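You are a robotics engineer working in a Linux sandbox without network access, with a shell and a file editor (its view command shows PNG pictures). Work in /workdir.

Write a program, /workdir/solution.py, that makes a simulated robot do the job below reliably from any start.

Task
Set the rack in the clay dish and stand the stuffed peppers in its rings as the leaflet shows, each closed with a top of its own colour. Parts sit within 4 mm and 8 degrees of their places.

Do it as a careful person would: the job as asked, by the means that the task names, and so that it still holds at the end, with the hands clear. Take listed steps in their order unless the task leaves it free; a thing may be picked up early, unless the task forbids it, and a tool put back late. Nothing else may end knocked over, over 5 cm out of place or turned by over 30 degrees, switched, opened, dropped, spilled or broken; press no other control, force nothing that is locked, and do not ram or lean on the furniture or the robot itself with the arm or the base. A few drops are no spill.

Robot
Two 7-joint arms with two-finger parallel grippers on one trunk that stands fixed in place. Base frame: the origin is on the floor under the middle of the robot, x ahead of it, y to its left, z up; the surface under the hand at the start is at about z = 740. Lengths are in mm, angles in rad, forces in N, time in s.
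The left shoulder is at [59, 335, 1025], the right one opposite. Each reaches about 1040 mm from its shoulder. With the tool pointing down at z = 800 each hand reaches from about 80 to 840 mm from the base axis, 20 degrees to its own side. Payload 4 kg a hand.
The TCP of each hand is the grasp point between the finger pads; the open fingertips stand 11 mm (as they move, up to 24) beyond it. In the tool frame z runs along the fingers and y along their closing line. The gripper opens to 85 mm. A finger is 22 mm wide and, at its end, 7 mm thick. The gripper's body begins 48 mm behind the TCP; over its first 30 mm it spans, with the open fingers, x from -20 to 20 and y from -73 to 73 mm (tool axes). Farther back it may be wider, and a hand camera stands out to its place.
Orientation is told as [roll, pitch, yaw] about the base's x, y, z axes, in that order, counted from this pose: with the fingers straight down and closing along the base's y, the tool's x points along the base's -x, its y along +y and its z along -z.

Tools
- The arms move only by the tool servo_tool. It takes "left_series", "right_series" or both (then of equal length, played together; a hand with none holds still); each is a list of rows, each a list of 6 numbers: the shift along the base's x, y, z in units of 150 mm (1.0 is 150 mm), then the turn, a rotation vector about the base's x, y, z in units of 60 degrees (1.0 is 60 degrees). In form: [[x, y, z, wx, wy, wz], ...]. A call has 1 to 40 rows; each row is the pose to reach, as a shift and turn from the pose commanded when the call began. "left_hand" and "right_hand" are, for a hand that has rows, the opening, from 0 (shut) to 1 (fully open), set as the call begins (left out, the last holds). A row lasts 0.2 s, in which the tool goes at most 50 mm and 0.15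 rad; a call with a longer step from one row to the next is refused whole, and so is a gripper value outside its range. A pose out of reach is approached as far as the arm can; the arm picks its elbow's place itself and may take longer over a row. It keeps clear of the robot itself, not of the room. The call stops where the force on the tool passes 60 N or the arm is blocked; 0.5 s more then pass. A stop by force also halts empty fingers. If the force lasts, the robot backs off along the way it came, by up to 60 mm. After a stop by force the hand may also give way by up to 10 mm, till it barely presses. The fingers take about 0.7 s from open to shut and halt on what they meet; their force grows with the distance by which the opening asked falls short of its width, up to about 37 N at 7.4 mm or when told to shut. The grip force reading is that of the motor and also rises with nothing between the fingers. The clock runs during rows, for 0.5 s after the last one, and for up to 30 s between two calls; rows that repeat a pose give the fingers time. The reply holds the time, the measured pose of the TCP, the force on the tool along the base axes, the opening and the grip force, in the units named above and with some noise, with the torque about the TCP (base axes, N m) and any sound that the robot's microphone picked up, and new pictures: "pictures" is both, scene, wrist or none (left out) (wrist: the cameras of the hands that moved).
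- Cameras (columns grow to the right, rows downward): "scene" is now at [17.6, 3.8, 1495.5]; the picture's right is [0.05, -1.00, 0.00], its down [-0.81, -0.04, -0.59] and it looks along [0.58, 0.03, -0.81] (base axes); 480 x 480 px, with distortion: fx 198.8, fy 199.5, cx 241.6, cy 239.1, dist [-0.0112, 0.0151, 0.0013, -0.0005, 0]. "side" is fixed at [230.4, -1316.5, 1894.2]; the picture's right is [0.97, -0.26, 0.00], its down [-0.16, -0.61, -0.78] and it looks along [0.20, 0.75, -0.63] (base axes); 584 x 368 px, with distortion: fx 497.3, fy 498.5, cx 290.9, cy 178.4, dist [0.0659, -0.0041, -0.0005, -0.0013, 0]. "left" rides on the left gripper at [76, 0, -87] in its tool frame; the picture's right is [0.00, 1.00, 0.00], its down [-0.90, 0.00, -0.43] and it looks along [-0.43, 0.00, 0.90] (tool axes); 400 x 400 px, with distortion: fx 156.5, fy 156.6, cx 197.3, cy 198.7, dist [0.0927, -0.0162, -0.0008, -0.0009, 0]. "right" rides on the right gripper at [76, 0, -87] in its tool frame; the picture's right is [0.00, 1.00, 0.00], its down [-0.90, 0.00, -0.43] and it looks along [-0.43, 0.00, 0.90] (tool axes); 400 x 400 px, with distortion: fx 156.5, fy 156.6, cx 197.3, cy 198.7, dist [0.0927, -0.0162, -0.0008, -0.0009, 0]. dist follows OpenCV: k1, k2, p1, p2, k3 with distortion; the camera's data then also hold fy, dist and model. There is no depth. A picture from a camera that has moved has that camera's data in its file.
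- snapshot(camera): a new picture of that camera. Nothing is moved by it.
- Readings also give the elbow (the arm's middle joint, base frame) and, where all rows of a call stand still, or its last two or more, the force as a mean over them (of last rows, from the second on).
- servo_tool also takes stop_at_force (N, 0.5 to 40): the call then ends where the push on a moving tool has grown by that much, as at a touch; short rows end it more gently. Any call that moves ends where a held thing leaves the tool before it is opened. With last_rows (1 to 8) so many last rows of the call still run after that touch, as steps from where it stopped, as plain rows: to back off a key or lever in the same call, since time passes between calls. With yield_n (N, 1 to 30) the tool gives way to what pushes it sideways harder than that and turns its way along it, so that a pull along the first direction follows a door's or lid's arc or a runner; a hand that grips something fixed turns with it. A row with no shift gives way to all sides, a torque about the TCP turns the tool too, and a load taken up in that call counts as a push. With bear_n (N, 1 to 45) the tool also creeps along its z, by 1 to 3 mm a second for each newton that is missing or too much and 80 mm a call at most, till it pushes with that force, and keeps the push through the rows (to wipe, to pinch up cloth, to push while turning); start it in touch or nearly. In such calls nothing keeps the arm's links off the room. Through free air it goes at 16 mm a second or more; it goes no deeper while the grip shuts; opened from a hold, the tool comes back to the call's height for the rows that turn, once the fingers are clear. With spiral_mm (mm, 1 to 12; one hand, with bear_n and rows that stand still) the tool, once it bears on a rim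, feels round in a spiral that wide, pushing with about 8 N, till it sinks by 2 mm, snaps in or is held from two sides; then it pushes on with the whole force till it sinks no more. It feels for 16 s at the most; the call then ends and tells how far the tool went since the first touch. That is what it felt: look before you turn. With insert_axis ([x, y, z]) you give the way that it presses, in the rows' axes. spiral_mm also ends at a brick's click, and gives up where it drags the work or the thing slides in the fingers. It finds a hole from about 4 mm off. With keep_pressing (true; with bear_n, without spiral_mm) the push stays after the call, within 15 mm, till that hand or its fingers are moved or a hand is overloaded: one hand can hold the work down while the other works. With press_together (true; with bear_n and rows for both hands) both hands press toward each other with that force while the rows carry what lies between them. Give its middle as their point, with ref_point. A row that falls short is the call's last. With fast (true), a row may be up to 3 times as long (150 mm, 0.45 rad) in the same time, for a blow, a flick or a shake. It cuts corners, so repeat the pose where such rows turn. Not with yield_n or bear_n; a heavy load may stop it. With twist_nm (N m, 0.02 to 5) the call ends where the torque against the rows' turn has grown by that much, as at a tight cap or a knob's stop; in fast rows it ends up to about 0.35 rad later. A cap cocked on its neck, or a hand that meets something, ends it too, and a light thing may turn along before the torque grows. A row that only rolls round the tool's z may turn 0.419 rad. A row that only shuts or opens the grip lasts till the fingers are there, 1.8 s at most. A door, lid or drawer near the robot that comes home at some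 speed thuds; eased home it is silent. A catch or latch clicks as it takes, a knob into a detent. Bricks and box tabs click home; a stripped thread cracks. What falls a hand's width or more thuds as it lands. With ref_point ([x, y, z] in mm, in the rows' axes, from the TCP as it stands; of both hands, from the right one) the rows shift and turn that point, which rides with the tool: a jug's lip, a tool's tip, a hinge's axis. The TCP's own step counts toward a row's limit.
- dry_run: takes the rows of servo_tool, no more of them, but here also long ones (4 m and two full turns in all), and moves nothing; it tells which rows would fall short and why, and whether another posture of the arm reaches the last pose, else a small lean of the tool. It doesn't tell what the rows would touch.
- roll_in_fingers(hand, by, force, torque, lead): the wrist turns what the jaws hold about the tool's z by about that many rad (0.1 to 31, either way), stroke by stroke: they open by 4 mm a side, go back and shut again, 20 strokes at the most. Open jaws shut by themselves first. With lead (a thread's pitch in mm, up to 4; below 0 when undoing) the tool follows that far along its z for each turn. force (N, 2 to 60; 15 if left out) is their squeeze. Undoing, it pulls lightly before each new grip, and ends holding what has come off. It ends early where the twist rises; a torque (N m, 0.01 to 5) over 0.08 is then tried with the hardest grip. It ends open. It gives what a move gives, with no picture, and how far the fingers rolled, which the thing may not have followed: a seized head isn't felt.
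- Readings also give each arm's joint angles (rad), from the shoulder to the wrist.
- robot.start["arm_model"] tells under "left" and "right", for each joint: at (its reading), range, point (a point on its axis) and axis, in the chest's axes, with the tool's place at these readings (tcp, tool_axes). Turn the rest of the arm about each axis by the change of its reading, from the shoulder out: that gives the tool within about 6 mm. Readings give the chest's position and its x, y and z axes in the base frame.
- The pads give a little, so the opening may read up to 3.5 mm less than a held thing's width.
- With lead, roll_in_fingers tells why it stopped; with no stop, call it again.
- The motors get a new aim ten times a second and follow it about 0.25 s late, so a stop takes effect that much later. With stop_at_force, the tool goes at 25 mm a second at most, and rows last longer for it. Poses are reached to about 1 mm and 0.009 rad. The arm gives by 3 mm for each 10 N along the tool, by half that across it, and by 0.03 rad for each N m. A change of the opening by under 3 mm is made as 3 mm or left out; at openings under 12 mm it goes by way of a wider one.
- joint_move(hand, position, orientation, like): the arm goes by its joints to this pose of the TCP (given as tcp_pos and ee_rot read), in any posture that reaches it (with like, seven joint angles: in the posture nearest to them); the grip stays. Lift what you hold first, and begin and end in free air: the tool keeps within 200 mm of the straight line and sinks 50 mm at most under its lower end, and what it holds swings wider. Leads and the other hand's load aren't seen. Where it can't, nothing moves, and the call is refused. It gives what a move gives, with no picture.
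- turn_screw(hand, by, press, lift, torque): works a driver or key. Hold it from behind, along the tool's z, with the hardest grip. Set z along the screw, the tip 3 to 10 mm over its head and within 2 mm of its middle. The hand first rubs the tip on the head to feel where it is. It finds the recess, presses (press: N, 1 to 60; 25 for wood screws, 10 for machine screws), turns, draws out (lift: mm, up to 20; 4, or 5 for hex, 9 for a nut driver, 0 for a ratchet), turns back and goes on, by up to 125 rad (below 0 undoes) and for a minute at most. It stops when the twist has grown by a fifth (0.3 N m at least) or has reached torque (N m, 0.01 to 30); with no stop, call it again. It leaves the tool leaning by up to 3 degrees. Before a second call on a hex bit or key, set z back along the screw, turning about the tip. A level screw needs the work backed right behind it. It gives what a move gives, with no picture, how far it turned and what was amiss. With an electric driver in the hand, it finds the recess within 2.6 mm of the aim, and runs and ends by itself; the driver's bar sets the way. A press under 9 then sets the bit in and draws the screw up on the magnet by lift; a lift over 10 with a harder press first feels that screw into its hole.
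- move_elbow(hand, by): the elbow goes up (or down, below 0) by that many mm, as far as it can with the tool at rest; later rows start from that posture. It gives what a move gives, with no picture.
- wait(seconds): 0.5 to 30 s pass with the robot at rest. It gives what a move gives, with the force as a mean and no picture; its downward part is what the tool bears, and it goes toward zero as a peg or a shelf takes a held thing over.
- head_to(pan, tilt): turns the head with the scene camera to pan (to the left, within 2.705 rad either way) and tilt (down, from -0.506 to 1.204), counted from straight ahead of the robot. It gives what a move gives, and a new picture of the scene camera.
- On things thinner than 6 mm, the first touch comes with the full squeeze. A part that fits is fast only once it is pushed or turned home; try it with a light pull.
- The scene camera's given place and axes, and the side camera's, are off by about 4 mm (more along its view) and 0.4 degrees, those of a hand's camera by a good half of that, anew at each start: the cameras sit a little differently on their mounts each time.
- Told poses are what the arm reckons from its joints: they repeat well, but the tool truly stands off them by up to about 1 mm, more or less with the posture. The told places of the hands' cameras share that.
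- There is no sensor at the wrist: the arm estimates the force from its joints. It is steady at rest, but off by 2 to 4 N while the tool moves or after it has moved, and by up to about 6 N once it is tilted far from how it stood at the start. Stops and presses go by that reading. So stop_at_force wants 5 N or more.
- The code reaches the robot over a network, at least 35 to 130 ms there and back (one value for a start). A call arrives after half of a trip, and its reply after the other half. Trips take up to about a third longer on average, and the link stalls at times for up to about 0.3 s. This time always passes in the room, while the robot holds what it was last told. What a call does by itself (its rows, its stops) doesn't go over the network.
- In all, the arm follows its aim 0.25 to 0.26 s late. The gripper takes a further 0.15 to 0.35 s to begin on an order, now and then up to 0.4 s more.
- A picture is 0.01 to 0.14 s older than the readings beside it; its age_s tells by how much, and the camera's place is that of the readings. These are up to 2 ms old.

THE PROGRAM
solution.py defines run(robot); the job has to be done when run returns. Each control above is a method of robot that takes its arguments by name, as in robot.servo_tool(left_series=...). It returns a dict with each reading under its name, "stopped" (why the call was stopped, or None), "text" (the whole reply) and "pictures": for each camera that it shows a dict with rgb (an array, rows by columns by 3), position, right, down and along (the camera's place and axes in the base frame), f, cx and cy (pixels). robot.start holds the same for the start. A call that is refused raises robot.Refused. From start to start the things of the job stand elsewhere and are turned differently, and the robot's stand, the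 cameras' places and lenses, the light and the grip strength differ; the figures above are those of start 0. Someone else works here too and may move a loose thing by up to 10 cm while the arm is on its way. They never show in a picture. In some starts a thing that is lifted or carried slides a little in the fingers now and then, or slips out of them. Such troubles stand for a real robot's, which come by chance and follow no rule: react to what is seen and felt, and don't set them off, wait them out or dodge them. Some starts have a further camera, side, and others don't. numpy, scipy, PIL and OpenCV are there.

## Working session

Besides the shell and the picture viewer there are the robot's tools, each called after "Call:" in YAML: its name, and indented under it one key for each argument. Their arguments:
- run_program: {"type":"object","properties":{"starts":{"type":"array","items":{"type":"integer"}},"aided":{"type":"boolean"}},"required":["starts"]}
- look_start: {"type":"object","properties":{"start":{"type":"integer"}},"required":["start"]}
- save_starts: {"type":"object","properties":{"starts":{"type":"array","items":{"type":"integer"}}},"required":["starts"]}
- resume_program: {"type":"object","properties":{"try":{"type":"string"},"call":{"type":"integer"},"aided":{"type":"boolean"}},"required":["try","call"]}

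Start 0 reads:
t: 0.0
left_tcp_pos: [490.1, 234.8, 1003.6]
left_ee_rot: [-0.002, 0.0, 0.0]
left_wrist_force: [0.0, 0.0, 0.0]
left_moment: [0.0, 0.0, 0.0]
left_opening: 85.2
left_finger_force: 0.1
left_joint angles: [-0.187, 0.414, -0.586, 1.552, 0.236, 1.248, 2.705]
left_elbow: [222.0, 367.3, 1411.2]
right_tcp_pos: [412.0, -203.0, 1098.6]
right_ee_rot: [0.0, 0.0, 0.0]
right_wrist_force: [0.0, 0.0, 0.0]
right_moment: [0.0, 0.0, 0.0]
right_opening: 85.2
right_finger_force: 0.1
right_joint angles: [-0.546, 0.368, -1.267, 1.503, 0.351, 1.527, 2.426]
right_elbow: [179.0, -414.0, 1420.1]
chest position: [0.3, -0.0, 1024.8]
chest axes: [[1.0, -0.0002, 0.0], [0.0002, 1.0, 0.0], [0.0, 0.0, 1.0]]
head pan, tilt: [0.052, 0.946]
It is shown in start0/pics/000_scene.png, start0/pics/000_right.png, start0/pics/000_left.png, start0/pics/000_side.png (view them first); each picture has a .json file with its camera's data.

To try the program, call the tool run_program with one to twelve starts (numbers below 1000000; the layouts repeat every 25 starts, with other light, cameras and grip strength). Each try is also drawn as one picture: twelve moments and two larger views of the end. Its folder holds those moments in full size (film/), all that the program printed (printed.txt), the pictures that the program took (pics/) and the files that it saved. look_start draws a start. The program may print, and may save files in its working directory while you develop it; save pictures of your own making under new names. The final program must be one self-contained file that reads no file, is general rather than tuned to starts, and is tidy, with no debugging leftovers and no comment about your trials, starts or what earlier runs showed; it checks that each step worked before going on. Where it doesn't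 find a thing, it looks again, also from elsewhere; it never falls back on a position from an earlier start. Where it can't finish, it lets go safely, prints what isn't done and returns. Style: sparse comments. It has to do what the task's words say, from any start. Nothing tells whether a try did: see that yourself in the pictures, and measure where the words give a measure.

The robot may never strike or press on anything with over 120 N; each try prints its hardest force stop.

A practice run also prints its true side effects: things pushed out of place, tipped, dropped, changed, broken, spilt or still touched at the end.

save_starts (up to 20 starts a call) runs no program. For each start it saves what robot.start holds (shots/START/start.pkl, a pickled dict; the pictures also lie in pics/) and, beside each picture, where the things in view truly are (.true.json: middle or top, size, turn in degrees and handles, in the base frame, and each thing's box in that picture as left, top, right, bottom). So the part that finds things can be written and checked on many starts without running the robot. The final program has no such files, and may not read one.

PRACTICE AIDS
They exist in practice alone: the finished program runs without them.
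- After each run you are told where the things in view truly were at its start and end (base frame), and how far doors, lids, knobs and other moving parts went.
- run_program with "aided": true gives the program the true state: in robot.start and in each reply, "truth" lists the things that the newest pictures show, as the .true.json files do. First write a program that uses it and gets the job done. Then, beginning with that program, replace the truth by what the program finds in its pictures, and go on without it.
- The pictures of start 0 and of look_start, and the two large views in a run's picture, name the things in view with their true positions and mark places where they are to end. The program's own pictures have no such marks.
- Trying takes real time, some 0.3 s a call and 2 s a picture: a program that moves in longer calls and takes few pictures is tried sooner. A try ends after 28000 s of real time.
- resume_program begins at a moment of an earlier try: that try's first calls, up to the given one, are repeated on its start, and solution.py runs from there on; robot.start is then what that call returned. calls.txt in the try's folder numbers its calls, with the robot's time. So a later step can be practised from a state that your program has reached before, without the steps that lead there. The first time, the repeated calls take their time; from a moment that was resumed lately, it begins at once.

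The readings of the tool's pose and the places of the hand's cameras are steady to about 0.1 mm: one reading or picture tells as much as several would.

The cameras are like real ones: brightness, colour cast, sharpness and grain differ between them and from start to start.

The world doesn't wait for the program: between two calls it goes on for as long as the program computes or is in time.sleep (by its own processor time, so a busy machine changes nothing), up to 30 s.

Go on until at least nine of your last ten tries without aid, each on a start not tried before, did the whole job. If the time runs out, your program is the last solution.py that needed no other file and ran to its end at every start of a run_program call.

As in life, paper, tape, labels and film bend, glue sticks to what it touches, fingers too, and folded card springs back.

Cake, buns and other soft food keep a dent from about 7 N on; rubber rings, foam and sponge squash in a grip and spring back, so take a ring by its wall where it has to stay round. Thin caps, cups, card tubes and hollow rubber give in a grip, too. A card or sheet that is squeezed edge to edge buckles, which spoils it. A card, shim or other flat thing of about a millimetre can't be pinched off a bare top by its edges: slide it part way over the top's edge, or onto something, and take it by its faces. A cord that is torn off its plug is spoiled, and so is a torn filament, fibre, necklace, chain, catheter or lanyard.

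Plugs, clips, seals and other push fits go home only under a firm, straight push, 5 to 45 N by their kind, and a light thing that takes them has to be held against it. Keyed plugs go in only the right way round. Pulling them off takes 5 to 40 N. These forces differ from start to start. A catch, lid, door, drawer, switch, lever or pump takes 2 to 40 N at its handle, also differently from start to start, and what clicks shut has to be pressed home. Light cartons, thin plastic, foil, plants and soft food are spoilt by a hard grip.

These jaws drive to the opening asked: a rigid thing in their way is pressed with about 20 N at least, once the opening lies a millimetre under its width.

```bash
cd /workdir; ls -laR . | head -50; for f in start0/pics/*.json; do echo $f; cat $f; echo; done; nproc; free -g; python3 -V; pip list 2>/dev/null
```

```text
.:
total 16
drwxr-xr-x  4 agent agent 4096 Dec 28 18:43 .
drwxr-xr-x 22 root  root  4096 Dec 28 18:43 ..
drwxr-xr-x  2 agent agent 4096 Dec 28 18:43 pics
drwxr-xr-x  3 agent agent 4096 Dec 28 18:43 start0

./pics:
total 8
drwxr-xr-x 2 agent agent 4096 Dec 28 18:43 .
drwxr-xr-x 4 agent agent 4096 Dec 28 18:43 ..

./start0:
total 12
drwxr-xr-x 3 agent agent 4096 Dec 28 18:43 .
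drwxr-xr-x 4 agent agent 4096 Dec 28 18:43 ..
drwxr-xr-x 2 agent agent 4096 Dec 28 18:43 pics

./start0/pics:
total 1236
drwxr-xr-x 2 agent agent   4096 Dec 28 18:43 .
drwxr-xr-x 3 agent agent   4096 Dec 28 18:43 ..
-rw-r--r-- 1 agent agent    274 Jan  1  1970 000_left.json
-rw-r--r-- 1 agent agent 254889 Jan  1  1970 000_left.png
-rw-r--r-- 1 agent agent    273 Jan  1  1970 000_right.json
-rw-r--r-- 1 agent agent 242510 Jan  1  1970 000_right.png
-rw-r--r-- 1 agent agent    270 Jan  1  1970 000_scene.json
-rw-r--r-- 1 agent agent 371153 Jan  1  1970 000_scene.png
-rw-r--r-- 1 agent agent    277 Jan  1  1970 000_side.json
-rw-r--r-- 1 agent agent 362026 Jan  1  1970 000_side.png
start0/pics/000_left.json
{"position": [414.7, 235.2, 1090.1], "right": [0.0006, 1.0, -0.0008], "down": [0.9026, -0.0002, 0.4306], "along": [0.4306, -0.001, -0.9026], "f": 156.5, "cx": 197.3, "cy": 198.7, "fy": 156.6, "dist": [0.0927, -0.0162, -0.0008, -0.0009, 0], "model": "radial", "age_s": 0.026}
start0/pics/000_right.json
{"position": [337.1, -203.6, 1186.3], "right": [0.0019, 1.0, -0.0], "down": [0.9026, -0.0017, 0.4305], "along": [0.4305, -0.0009, -0.9026], "f": 156.5, "cx": 197.3, "cy": 198.7, "fy": 156.6, "dist": [0.0927, -0.0162, -0.0008, -0.0009, 0], "model": "radial", "age_s": 0.044}
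start0/pics/000_scene.json
{"position": [17.6, 3.8, 1495.5], "right": [0.0513, -0.9987, 0.0], "down": [-0.8096, -0.0416, -0.5856], "along": [0.5848, 0.03, -0.8106], "f": 198.8, "cx": 241.6, "cy": 239.1, "fy": 199.5, "dist": [-0.0112, 0.0151, 0.0013, -0.0005, 0], "model": "radial", "age_s": 0.044}
start0/pics/000_side.json
{"position": [230.4, -1316.5, 1894.2], "right": [0.9654, -0.2609, 0.0], "down": [-0.1638, -0.6062, -0.7783], "along": [0.203, 0.7513, -0.6279], "f": 497.3, "cx": 290.9, "cy": 178.4, "fy": 498.5, "dist": [0.0659, -0.0041, -0.0005, -0.0013, 0], "model": "radial", "age_s": 0.023}
2
               total        used        free      shared  buff/cache   available
Mem:               3           0           3           0           0           3
Swap:              0           0           0
Python 3.13.15
```

View /workdir/start0/pics/000_scene.png

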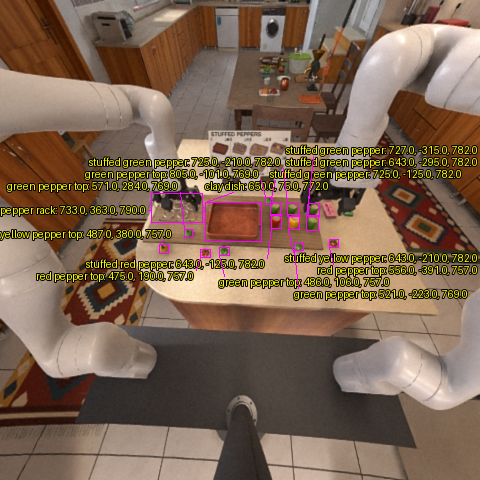

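View /workdir/start0/pics/000_right.png

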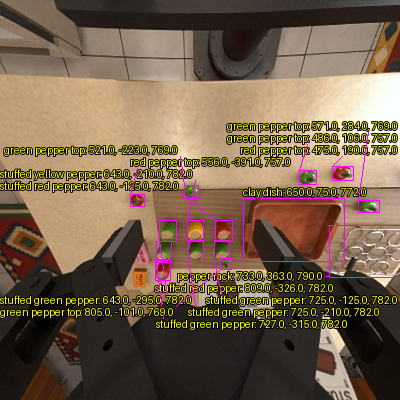

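View /workdir/start0/pics/000_left.png

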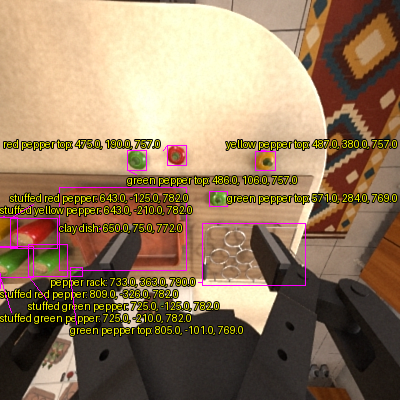

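View /workdir/start0/pics/000_side.png

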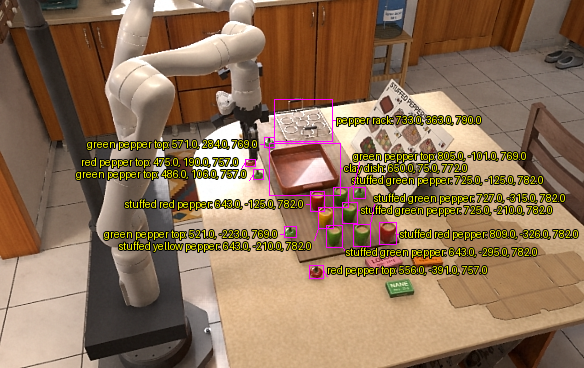

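Call:
save_starts:
  starts: [0,1,2,3,4,5,6,7,8,9,10,11]

```text
shots/0: start.pkl, pics/000_scene.true.json, pics/000_right.true.json, pics/000_left.true.json, pics/000_side.true.json
shots/1: start.pkl, pics/000_scene.true.json, pics/000_right.true.json, pics/000_left.true.json, pics/000_side.true.json
shots/2: start.pkl, pics/000_scene.true.json, pics/000_right.true.json, pics/000_left.true.json, pics/000_side.true.json
shots/3: start.pkl, pics/000_scene.true.json, pics/000_right.true.json, pics/000_left.true.json, pics/000_side.true.json
shots/4: start.pkl, pics/000_scene.true.json, pics/000_right.true.json, pics/000_left.true.json, pics/000_side.true.json
shots/5: start.pkl, pics/000_scene.true.json, pics/000_right.true.json, pics/000_left.true.json, pics/000_side.true.json
shots/6: start.pkl, pics/000_scene.true.json, pics/000_right.true.json, pics/000_left.true.json, pics/000_side.true.json
shots/7: start.pkl, pics/000_scene.true.json, pics/000_right.true.json, pics/000_left.true.json, pics/000_side.true.json
shots/8: start.pkl, pics/000_scene.true.json, pics/000_right.true.json, pics/000_left.true.json, pics/000_side.true.json
shots/9: start.pkl, pics/000_scene.true.json, pics/000_right.true.json, pics/000_left.true.json, pics/000_side.true.json
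shots/10: start.pkl, pics/000_scene.true.json, pics/000_right.true.json, pics/000_left.true.json, pics/000_side.true.json
shots/11: start.pkl, pics/000_scene.true.json, pics/000_right.true.json, pics/000_left.true.json, pics/000_side.true.json
```

```bash
cd /workdir; ls shots/0 shots/0/pics; cat shots/0/pics/000_scene.true.json; echo; python3 -c "
import pickle
d=pickle.load(open('shots/0/start.pkl','rb'))
for k,v in d.items():
    if k=='pictures':
        for c,p in v.items(): print(c,{a:(b if a!='rgb' else b.shape) for a,b in p.items()})
    else: print(k,repr(v))
"; python3 -c "import cv2,scipy,numpy,PIL;print(cv2.__version__,scipy.__version__,numpy.__version__)"; python3 -c "import matplotlib"; python3 -c "import sklearn"
```

```text
shots/0:
pics
start.pkl

shots/0/pics:
000_left.json
000_left.png
000_left.true.json
000_right.json
000_right.png
000_right.true.json
000_scene.json
000_scene.png
000_scene.true.json
000_side.json
000_side.png
000_side.true.json
{"time_s": 0.0, "things": [{"name": "clay dish", "centre": [650.0, 75.0, 772.0], "size": [264.0, 212.0, 40.0], "yaw": -90.0, "tilt": 0, "foot_top_z": [752.0, 792.0], "box": [205, 202, 261, 241]}, {"name": "pepper rack", "centre": [733.0, 363.0, 790.0], "size": [232.0, 195.0, 77.0], "yaw": -90.0, "tilt": 0, "foot_top_z": [751.0, 828.0], "box": [151, 193, 202, 222]}, {"name": "stuffed yellow pepper", "centre": [643.0, -210.0, 782.0], "size": [49.0, 49.0, 60.0], "yaw": -90.0, "tilt": 0, "foot_top_z": [752.0, 812.0], "box": [288, 214, 299, 229]}, {"name": "yellow pepper top", "centre": [487.0, 380.0, 757.0], "size": [42.0, 42.0, 35.0], "yaw": 39.0, "tilt": 0, "foot_top_z": [740.0, 775.0], "box": [159, 244, 168, 253]}, {"name": "stuffed red pepper", "centre": [643.0, -125.0, 782.0], "size": [49.0, 49.0, 60.0], "yaw":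 -53.0, "tilt": 0, "foot_top_z": [752.0, 812.0], "box": [271, 214, 281, 228]}, {"name": "red pepper top", "centre": [556.0, -391.0, 757.0], "size": [42.0, 42.0, 35.0], "yaw": -173.0, "tilt": 0, "foot_top_z": [740.0, 775.0], "box": [329, 239, 338, 247]}, {"name": "stuffed red pepper", "centre": [809.0, -326.0, 782.0], "size": [49.0, 49.0, 60.0], "yaw": -112.0, "tilt": 0, "foot_top_z": [752.0, 812.0]}, {"name": "red pepper top", "centre": [475.0, 190.0, 757.0], "size": [42.0, 42.0, 35.0], "yaw": 27.0, "tilt": 0, "foot_top_z": [740.0, 775.0], "box": [200, 249, 210, 257]}, {"name": "stuffed green pepper", "centre": [725.0, -125.0, 782.0], "size": [49.0, 49.0, 60.0], "yaw": 21.0, "tilt": 0, "foot_top_z": [752.0, 812.0], "box": [270, 202, 280, 215]}, {"name": "green pepper top", "centre": [486.0, 106.0, 757.0], "size": [42.0, 42.0, 35.0], "yaw": 126.0, "tilt": 0, "foot_top_z": [740.0, 775.0], "box": [219, 247, 229, 255]}, {"name": "stuffed green pepper", "centre": [643.0, -295.0, 782.0], "size": [49.0, 49.0, 60.0], "yaw": 58.0, "tilt": 0, "foot_top_z": [752.0, 812.0], "box": [306, 215, 318, 230]}, {"name": "green pepper top", "centre": [521.0, -223.0, 769.0], "size": [42.0, 42.0, 35.0], "yaw": -163.0, "tilt": 0, "foot_top_z": [752.0, 787.0], "box": [294, 242, 303, 250]}, {"name": "stuffed green pepper", "centre": [725.0, -210.0, 782.0], "size": [49.0, 49.0, 60.0], "yaw": 95.0, "tilt": 0, "foot_top_z": [752.0, 812.0], "box": [287, 203, 298, 216]}, {"name": "green pepper top", "centre": [571.0, 284.0, 769.0], "size": [42.0, 42.0, 35.0], "yaw": -55.0, "tilt": 0, "foot_top_z": [752.0, 787.0], "box": [184, 229, 192, 237]}, {"name": "stuffed green pepper", "centre": [727.0, -315.0, 782.0], "size": [49.0, 49.0, 60.0], "yaw": -114.0, "tilt": 0, "foot_top_z": [752.0, 812.0], "box": [308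, 203, 319, 216]}, {"name": "green pepper top", "centre": [805.0, -101.0, 769.0], "size": [42.0, 42.0, 35.0], "yaw": 118.0, "tilt": 0, "foot_top_z": [752.0, 787.0], "box": [265, 197, 272, 204]}]}
stopped None
text 't: 0.0\nleft_tcp_pos: [490.1, 234.8, 1003.6]\nleft_ee_rot: [-0.002, 0.0, 0.0]\nleft_wrist_force: [0.0, 0.0, 0.0]\nleft_moment: [0.0, 0.0, 0.0]\nleft_opening: 85.2\nleft_finger_force: 0.1\nleft_joint angles: [-0.187, 0.414, -0.586, 1.552, 0.236, 1.248, 2.705]\nleft_elbow: [222.0, 367.3, 1411.2]\nright_tcp_pos: [412.0, -203.0, 1098.6]\nright_ee_rot: [0.0, 0.0, 0.0]\nright_wrist_force: [0.0, 0.0, 0.0]\nright_moment: [0.0, 0.0, 0.0]\nright_opening: 85.2\nright_finger_force: 0.1\nright_joint angles: [-0.546, 0.368, -1.267, 1.503, 0.351, 1.527, 2.426]\nright_elbow: [179.0, -414.0, 1420.1]\nchest position: [0.3, -0.0, 1024.8]\nchest axes: [[1.0, -0.0002, 0.0], [0.0002, 1.0, 0.0], [0.0, 0.0, 1.0]]\nhead pan, tilt: [0.052, 0.946]'
t 0.0
left_tcp_pos [490.1, 234.8, 1003.6]
left_ee_rot [-0.002, 0.0, 0.0]
left_wrist_force [0.0, 0.0, 0.0]
left_moment [0.0, 0.0, 0.0]
left_opening 85.2
left_finger_force 0.1
left_joint angles [-0.187, 0.414, -0.586, 1.552, 0.236, 1.248, 2.705]
left_elbow [222.0, 367.3, 1411.2]
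right_tcp_pos [412.0, -203.0, 1098.6]
right_ee_rot [0.0, 0.0, 0.0]
right_wrist_force [0.0, 0.0, 0.0]
right_moment [0.0, 0.0, 0.0]
right_opening 85.2
right_finger_force 0.1
right_joint angles [-0.546, 0.368, -1.267, 1.503, 0.351, 1.527, 2.426]
right_elbow [179.0, -414.0, 1420.1]
chest position [0.3, -0.0, 1024.8]
chest axes [[1.0, -0.0002, 0.0], [0.0002, 1.0, 0.0], [0.0, 0.0, 1.0]]
head pan, tilt [0.052, 0.946]
scene {'position': array([  17.6,    3.8, 1495.5]), 'right': array([ 0.0513, -0.9987,  0.    ]), 'down': array([-0.8096, -0.0416, -0.5856]), 'along': array([ 0.5848,  0.03  , -0.8106]), 'f': 198.8, 'cx': 241.6, 'cy': 239.1, 'fy': 199.5, 'dist': array([-0.0112,  0.0151,  0.0013, -0.0005,  0.    ]), 'model': 'radial', 'age_s': 0.044, 'rgb': (480, 480, 3)}
right {'position': array([ 337.1, -203.6, 1186.3]), 'right': array([ 0.0019,  1.    , -0.    ]), 'down': array([ 0.9026, -0.0017,  0.4305]), 'along': array([ 4.305e-01, -9.000e-04, -9.026e-01]), 'f': 156.5, 'cx': 197.3, 'cy': 198.7, 'fy': 156.6, 'dist': array([ 0.0927, -0.0162, -0.0008, -0.0009,  0.    ]), 'model': 'radial', 'age_s': 0.044, 'rgb': (400, 400, 3)}
left {'position': array([ 414.7,  235.2, 1090.1]), 'right': array([ 6.e-04,  1.e+00, -8.e-04]), 'down': array([ 9.026e-01, -2.000e-04,  4.306e-01]), 'along': array([ 0.4306, -0.001 , -0.9026]), 'f': 156.5, 'cx': 197.3, 'cy': 198.7, 'fy': 156.6, 'dist': array([ 0.0927, -0.0162, -0.0008, -0.0009,  0.    ]), 'model': 'radial', 'age_s': 0.026, 'rgb': (400, 400, 3)}
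side {'position': array([  230.4, -1316.5,  1894.2]), 'right': array([ 0.9654, -0.2609,  0.    ]), 'down': array([-0.1638, -0.6062, -0.7783]), 'along': array([ 0.203 ,  0.7513, -0.6279]), 'f': 497.3, 'cx': 290.9, 'cy': 178.4, 'fy': 498.5, 'dist': array([ 0.0659, -0.0041, -0.0005, -0.0013,  0.    ]), 'model': 'radial', 'age_s': 0.023, 'rgb': (368, 584, 3)}
arm_model {'left': {'at': [-0.18745, 0.41399, -0.58678, 1.55107, 0.23632, 1.24739, 2.70509], 'range': [[-3.05433, 3.05433], [-2.19911, 2.19911], [-3.05433, 3.05433], [0.03491, 2.53073], [-3.05433, 3.05433], [-2.04204, 2.04204], [-3.05433, 3.05433]], 'point': [[60.0, 330.0, -128.4], [59.0, 335.3, 0.0], [141.0, 357.3, 192.6], [221.9, 367.3, 386.6], [398.9, 278.0, 322.0], [489.9, 235.4, 288.4], [489.9, 235.1, 121.0]], 'axis': [[0.0, 0.0, -1.0], [-0.1863, 0.9825, 0.0], [0.3952, 0.0749, 0.9155], [0.343, 0.9126, -0.2228], [0.8598, -0.4005, -0.3169], [0.422, 0.9066, -0.0008], [0.0005, -0.001, -1.0]], 'slides': [False, False, False, False, False, False, False], 'tcp': [490.0, 234.9, -21.1], 'tool_axes': [[-1.0, -0.0009, -0.0005], [-0.0009, 1.0, -0.001], [0.0005, -0.001, -1.0]]}, 'right': {'at': [-0.54629, 0.36739, -1.26693, 1.50273, 0.35046, 1.52681, 2.42513], 'range': [[-3.05433, 3.05433], [-2.19911, 2.19911], [-3.05433, 3.05433], [0.03491, 2.53073], [-3.05433, 3.05433], [-2.04204, 2.04204], [-3.05433, 3.05433]], 'point': [[60.0, -330.0, -128.4], [57.2, -334.6, 0.0], [118.5, -379.3, 196.3], [179.2, -414.0, 394.9], [332.4, -272.7, 387.9], [412.1, -203.0, 383.3], [412.0, -202.9, 215.8]], 'axis': [[0.0, 0.0, 1.0], [0.5195, 0.8545, 0.0], [-0.3069, 0.1866, -0.9333], [-0.6055, 0.7183, 0.3427], [-0.7535, -0.656, 0.0438], [-0.6567, 0.7542, -0.0002], [-0.0003, 0.0, 1.0]], 'slides': [False, False, False, False, False, False, False], 'tcp':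 [412.0, -202.9, 73.8], 'tool_axes': [[-1.0, 0.0, -0.0003], [0.0, 1.0, 0.0], [0.0003, 0.0, -1.0]]}}
4.12.0 1.16.1 2.3.5Traceback (most recent call last):
  File "<string>", line 1, in <module>
    import matplotlib
ModuleNotFoundError: No module named 'matplotlib'
Traceback (most recent call last):
  File "<string>", line 1, in <module>
    import sklearn
ModuleNotFoundError: No module named 'sklearn'
```

```bash
cd /workdir; cat > tl.py <<'E'
import json,glob,sys
def things(s):
    out={}
    for f in glob.glob(f'/workdir/shots/{s}/pics/*.true.json'):
        for t in json.load(open(f))['things']:
            out[(t['name'],tuple(t['centre']))]=t
    return sorted(out.values(),key=lambda t:t['name'])
if __name__=='__main__':
    for s in sys.argv[1:]:
        print('---',s)
        for t in things(s): print(t['name'],t['centre'],t['size'],t['yaw'],t['foot_top_z'],{k:v for k,v in t.items() if k not in('name','centre','size','yaw','foot_top_z','box','tilt')} or '')
E
python3 tl.py 0 1 2 3 4
python3 -c "
import cv2,numpy as np
ims=[cv2.imread(f'shots/{s}/pics/000_scene.png')[90:330,100:380] for s in range(12)]
ims=[cv2.resize(i,None,fx=1.7,fy=1.7,interpolation=cv2.INTER_CUBIC) for i in ims]
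cv2.imwrite('/tmp/a.png',np.vstack([np.hstack(ims[i*4:i*4+4]) for i in range(3)]))
"
```

```text
--- 0
clay dish [650.0, 75.0, 772.0] [264.0, 212.0, 40.0] -90.0 [752.0, 792.0] 
green pepper top [486.0, 106.0, 757.0] [42.0, 42.0, 35.0] 126.0 [740.0, 775.0] 
green pepper top [521.0, -223.0, 769.0] [42.0, 42.0, 35.0] -163.0 [752.0, 787.0] 
green pepper top [571.0, 284.0, 769.0] [42.0, 42.0, 35.0] -55.0 [752.0, 787.0] 
green pepper top [805.0, -101.0, 769.0] [42.0, 42.0, 35.0] 118.0 [752.0, 787.0] 
pepper rack [733.0, 363.0, 790.0] [232.0, 195.0, 77.0] -90.0 [751.0, 828.0] 
red pepper top [556.0, -391.0, 757.0] [42.0, 42.0, 35.0] -173.0 [740.0, 775.0] 
red pepper top [475.0, 190.0, 757.0] [42.0, 42.0, 35.0] 27.0 [740.0, 775.0] 
stuffed green pepper [725.0, -125.0, 782.0] [49.0, 49.0, 60.0] 21.0 [752.0, 812.0] 
stuffed green pepper [643.0, -295.0, 782.0] [49.0, 49.0, 60.0] 58.0 [752.0, 812.0] 
stuffed green pepper [725.0, -210.0, 782.0] [49.0, 49.0, 60.0] 95.0 [752.0, 812.0] 
stuffed green pepper [727.0, -315.0, 782.0] [49.0, 49.0, 60.0] -114.0 [752.0, 812.0] 
stuffed red pepper [643.0, -125.0, 782.0] [49.0, 49.0, 60.0] -53.0 [752.0, 812.0] 
stuffed red pepper [809.0, -326.0, 782.0] [49.0, 49.0, 60.0] -112.0 [752.0, 812.0] 
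stuffed yellow pepper [643.0, -210.0, 782.0] [49.0, 49.0, 60.0] -90.0 [752.0, 812.0] 
yellow pepper top [487.0, 380.0, 757.0] [42.0, 42.0, 35.0] 39.0 [740.0, 775.0] 
--- 1
clay dish [650.0, 125.0, 772.0] [264.0, 212.0, 40.0] -90.0 [752.0, 792.0] 
green pepper top [468.0, -132.0, 757.0] [42.0, 42.0, 35.0] 59.0 [740.0, 775.0] 
green pepper top [537.0, -141.0, 769.0] [42.0, 42.0, 35.0] -105.0 [752.0, 787.0] 
green pepper top [506.0, 513.0, 763.0] [42.0, 42.0, 35.0] -26.0 [731.0, 794.0] 
green pepper top [807.0, -75.0, 769.0] [42.0, 42.0, 35.0] -132.0 [752.0, 787.0] 
pepper rack [733.0, 413.0, 790.0] [232.0, 195.0, 77.0] -90.0 [751.0, 828.0] 
red pepper top [479.0, -216.0, 757.0] [42.0, 42.0, 35.0] 120.0 [740.0, 775.0] 
red pepper top [577.0, 371.0, 769.0] [42.0, 42.0, 35.0] 153.0 [752.0, 787.0] 
stuffed green pepper [725.0, -75.0, 782.0] [49.0, 49.0, 60.0] 21.0 [752.0, 812.0] 
stuffed green pepper [643.0, -245.0, 782.0] [49.0, 49.0, 60.0] 58.0 [752.0, 812.0] 
stuffed green pepper [746.0, -155.0, 782.0] [49.0, 49.0, 60.0] -122.0 [752.0, 812.0] 
stuffed green pepper [835.0, -191.0, 782.0] [49.0, 49.0, 60.0] 124.0 [752.0, 812.0] 
stuffed red pepper [643.0, -75.0, 782.0] [49.0, 49.0, 60.0] -53.0 [752.0, 812.0] 
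stuffed red pepper [743.0, -242.0, 782.0] [49.0, 49.0, 60.0] -117.0 [752.0, 812.0] 
stuffed yellow pepper [643.0, -160.0, 782.0] [49.0, 49.0, 60.0] -90.0 [752.0, 812.0] 
yellow pepper top [497.0, 425.0, 757.0] [42.0, 42.0, 35.0] -2.0 [740.0, 775.0] 
--- 2
clay dish [650.0, 75.0, 772.0] [264.0, 212.0, 40.0] -90.0 [752.0, 792.0] 
green pepper top [502.0, -278.0, 760.0] [42.0, 42.0, 35.0] -46.0 [736.0, 783.0] 
green pepper top [475.0, -188.0, 757.0] [42.0, 42.0, 35.0] -21.0 [740.0, 775.0] 
green pepper top [505.0, 471.0, 763.0] [42.0, 42.0, 35.0] 87.0 [735.0, 790.0] 
green pepper top [792.0, -80.0, 769.0] [42.0, 42.0, 35.0] -7.0 [752.0, 787.0] 
pepper rack [733.0, 363.0, 790.0] [232.0, 195.0, 77.0] -90.0 [751.0, 828.0] 
red pepper top [597.0, -380.0, 757.0] [42.0, 42.0, 35.0] 96.0 [740.0, 775.0] 
red pepper top [502.0, 348.0, 762.0] [42.0, 42.0, 35.0] 68.0 [732.0, 791.0] 
stuffed green pepper [725.0, -125.0, 782.0] [49.0, 49.0, 60.0] 21.0 [752.0, 812.0] 
stuffed green pepper [685.0, -329.0, 782.0] [49.0, 49.0, 60.0] -170.0 [752.0, 812.0] 
stuffed green pepper [705.0, -239.0, 782.0] [49.0, 49.0, 60.0] 1.0 [752.0, 812.0] 
stuffed green pepper [831.0, -217.0, 782.0] [49.0, 49.0, 60.0] -16.0 [752.0, 812.0] 
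stuffed red pepper [654.0, -96.0, 782.0] [49.0, 49.0, 60.0] -94.0 [752.0, 812.0] 
stuffed red pepper [769.0, -332.0, 782.0] [49.0, 49.0, 60.0] -1.0 [752.0, 812.0] 
stuffed yellow pepper [643.0, -210.0, 782.0] [49.0, 49.0, 60.0] -90.0 [752.0, 812.0] 
yellow pepper top [557.0, 266.0, 769.0] [42.0, 42.0, 35.0] 81.0 [752.0, 787.0] 
--- 3
clay dish [650.0, 75.0, 772.0] [264.0, 212.0, 40.0] -90.0 [752.0, 792.0] 
green pepper top [630.0, -390.0, 757.0] [42.0, 42.0, 35.0] 12.0 [740.0, 775.0] 
green pepper top [475.0, 56.0, 757.0] [42.0, 42.0, 35.0] 90.0 [740.0, 775.0] 
green pepper top [535.0, 356.0, 769.0] [42.0, 42.0, 35.0] 142.0 [752.0, 787.0] 
green pepper top [816.0, -93.0, 769.0] [42.0, 42.0, 35.0] 107.0 [752.0, 787.0] 
pepper rack [733.0, 363.0, 790.0] [232.0, 195.0, 77.0] -90.0 [751.0, 828.0] 
red pepper top [539.0, -311.0, 769.0] [42.0, 42.0, 35.0] 169.0 [752.0, 787.0] 
red pepper top [487.0, 257.0, 757.0] [42.0, 42.0, 35.0] -33.0 [740.0, 775.0] 
stuffed green pepper [725.0, -125.0, 782.0] [49.0, 49.0, 60.0] 21.0 [752.0, 812.0] 
stuffed green pepper [643.0, -295.0, 782.0] [49.0, 49.0, 60.0] 58.0 [752.0, 812.0] 
stuffed green pepper [725.0, -210.0, 782.0] [49.0, 49.0, 60.0] 95.0 [752.0, 812.0] 
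stuffed green pepper [809.0, -168.0, 782.0] [49.0, 49.0, 60.0] -144.0 [752.0, 812.0] 
stuffed red pepper [838.0, -305.0, 782.0] [49.0, 49.0, 60.0] -97.0 [752.0, 812.0] 
stuffed red pepper [725.0, -295.0, 782.0] [49.0, 49.0, 60.0] -16.0 [752.0, 812.0] 
stuffed yellow pepper [645.0, -109.0, 782.0] [49.0, 49.0, 60.0] 75.0 [752.0, 812.0] 
yellow pepper top [506.0, 452.0, 763.0] [42.0, 42.0, 35.0] -26.0 [732.0, 794.0] 
--- 4
clay dish [651.0, 60.0, 772.0] [264.0, 212.0, 40.0] -174.0 [752.0, 792.0] 
green pepper top [531.0, -182.0, 769.0] [42.0, 42.0, 35.0] 96.0 [752.0, 787.0] 
green pepper top [468.0, -311.0, 757.0] [42.0, 42.0, 35.0] -147.0 [740.0, 775.0] 
green pepper top [475.0, 261.0, 757.0] [42.0, 42.0, 35.0] -51.0 [740.0, 775.0] 
green pepper top [807.0, -175.0, 769.0] [42.0, 42.0, 35.0] -132.0 [752.0, 787.0] 
pepper rack [733.0, 313.0, 790.0] [232.0, 195.0, 77.0] -90.0 [751.0, 828.0] 
red pepper top [498.0, -392.0, 760.0] [42.0, 42.0, 35.0] 69.0 [737.0, 782.0] 
red pepper top [553.0, 366.0, 769.0] [42.0, 42.0, 35.0] -27.0 [752.0, 787.0] 
stuffed green pepper [725.0, -175.0, 782.0] [49.0, 49.0, 60.0] 21.0 [752.0, 812.0] 
stuffed green pepper [807.0, -381.0, 782.0] [49.0, 49.0, 60.0] -126.0 [752.0, 812.0] 
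stuffed green pepper [725.0, -260.0, 782.0] [49.0, 49.0, 60.0] 95.0 [752.0, 812.0] 
stuffed green pepper [827.0, -291.0, 782.0] [49.0, 49.0, 60.0] 168.0 [752.0, 812.0] 
stuffed red pepper [643.0, -175.0, 782.0] [49.0, 49.0, 60.0] -53.0 [752.0, 812.0] 
stuffed red pepper [685.0, -358.0, 782.0] [49.0, 49.0, 60.0] -143.0 [752.0, 812.0] 
stuffed yellow pepper [643.0, -260.0, 782.0] [49.0, 49.0, 60.0] -90.0 [752.0, 812.0] 
yellow pepper top [471.0, 164.0, 757.0] [42.0, 42.0, 35.0] 2.0 [740.0, 775.0] 
```

View /tmp/a.png

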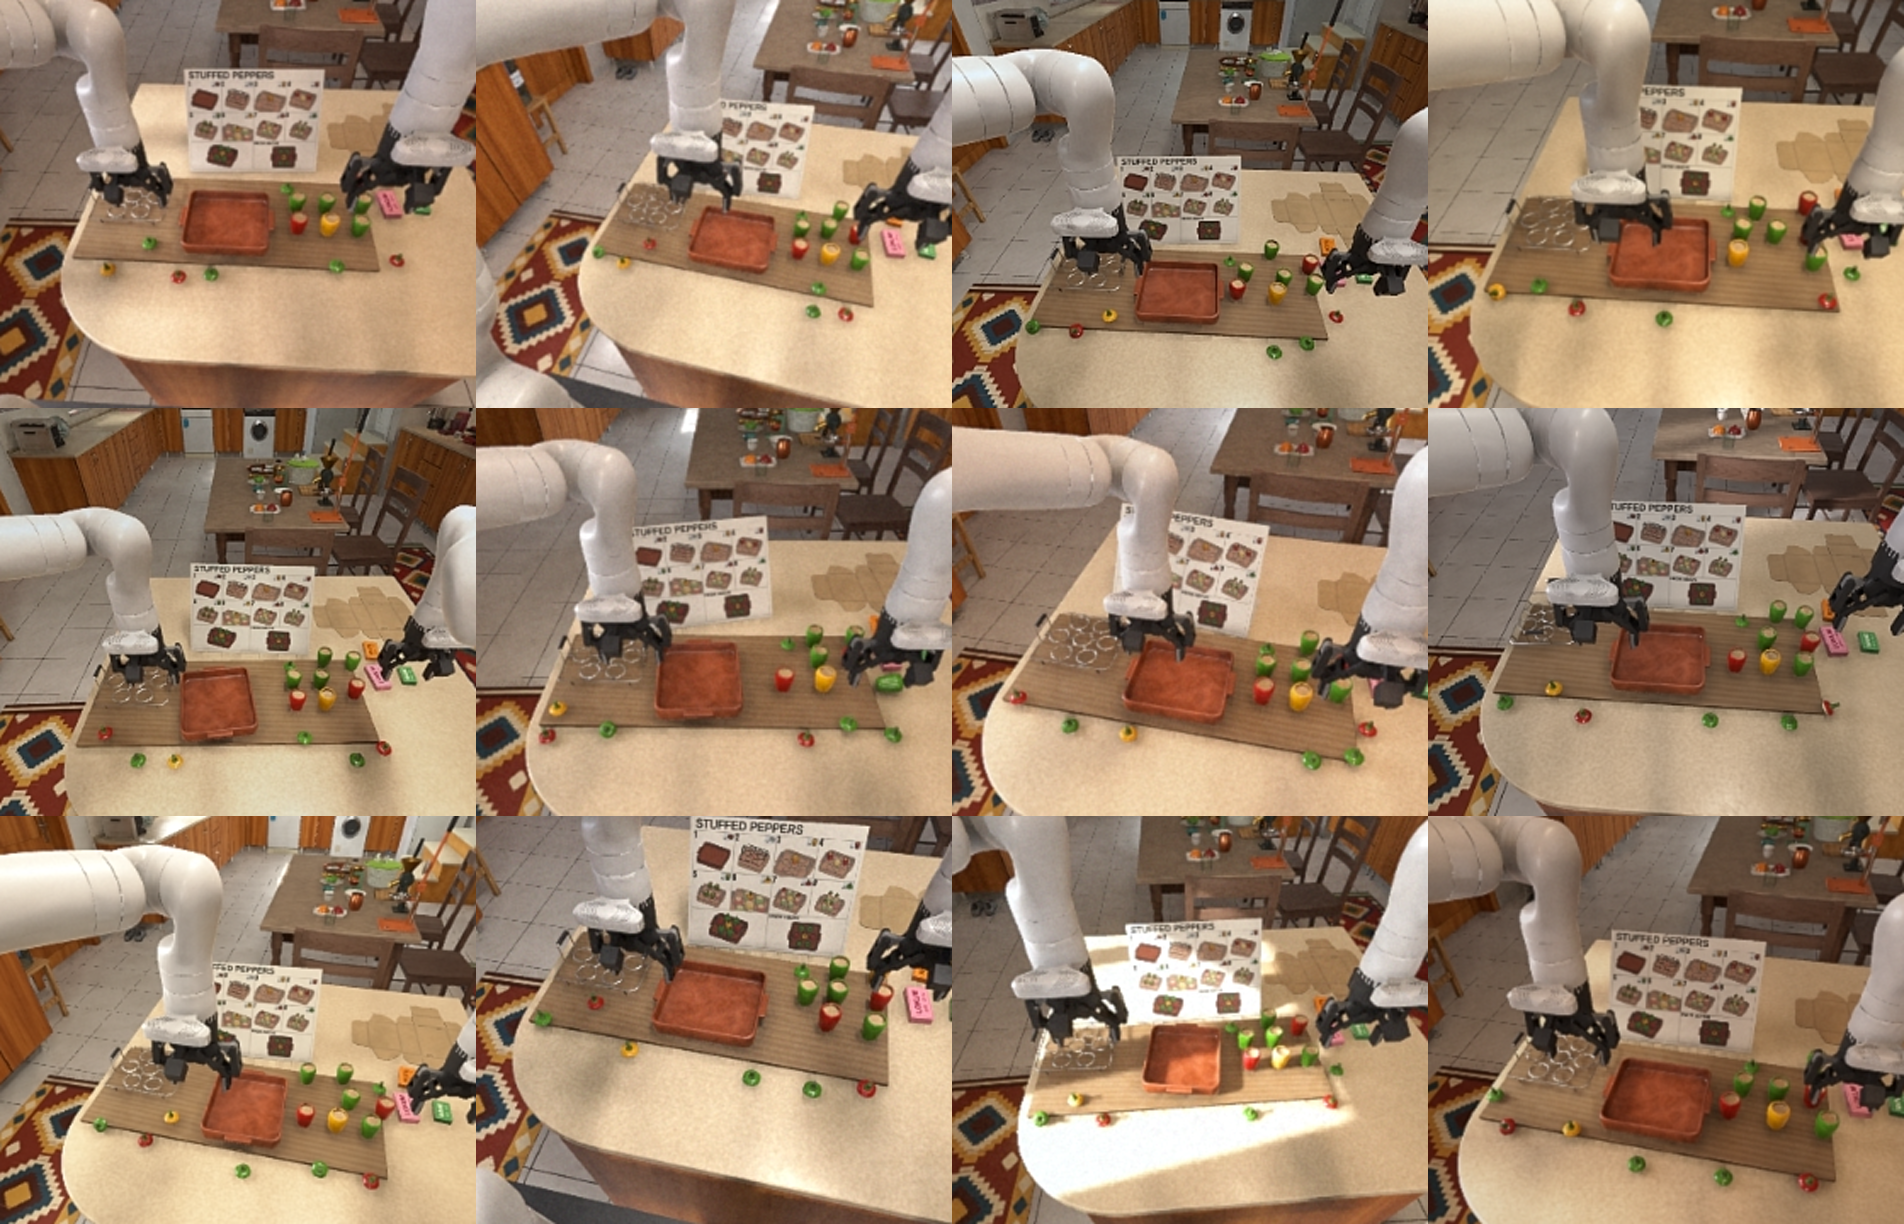

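Call:
look_start:
  start: 1

```text
t: 0.0
left_tcp_pos: [433.0, 153.7, 1104.0]
left_ee_rot: [0.0, 0.0, -0.002]
left_wrist_force: [0.0, 0.0, 0.0]
left_moment: [0.0, 0.0, 0.0]
left_opening: 85.1
left_finger_force: 0.1
left_joint angles: [0.098, 0.271, -0.466, 1.386, 0.12, 1.511, 2.587]
left_elbow: [169.9, 325.0, 1431.0]
right_tcp_pos: [424.3, -177.6, 1103.4]
right_ee_rot: [0.002, -0.002, 0.0]
right_wrist_force: [0.0, 0.0, 0.0]
right_moment: [0.0, 0.0, 0.0]
right_opening: 85.1
right_finger_force: 0.1
right_joint angles: [-0.227, 0.288, -0.846, 1.435, 0.215, 1.511, 2.531]
right_elbow: [170.0, -363.0, 1430.1]
chest position: [0.2, 0.0, 1024.8]
chest axes: [[1.0, -0.0002, 0.0], [0.0002, 1.0, 0.0], [0.0, 0.0, 1.0]]
head pan, tilt: [0.236, 0.899]
pictures: runs/002_start1/pics/000_scene.png, runs/002_start1/pics/000_right.png, runs/002_start1/pics/000_left.png, runs/002_start1/pics/000_side.png
```

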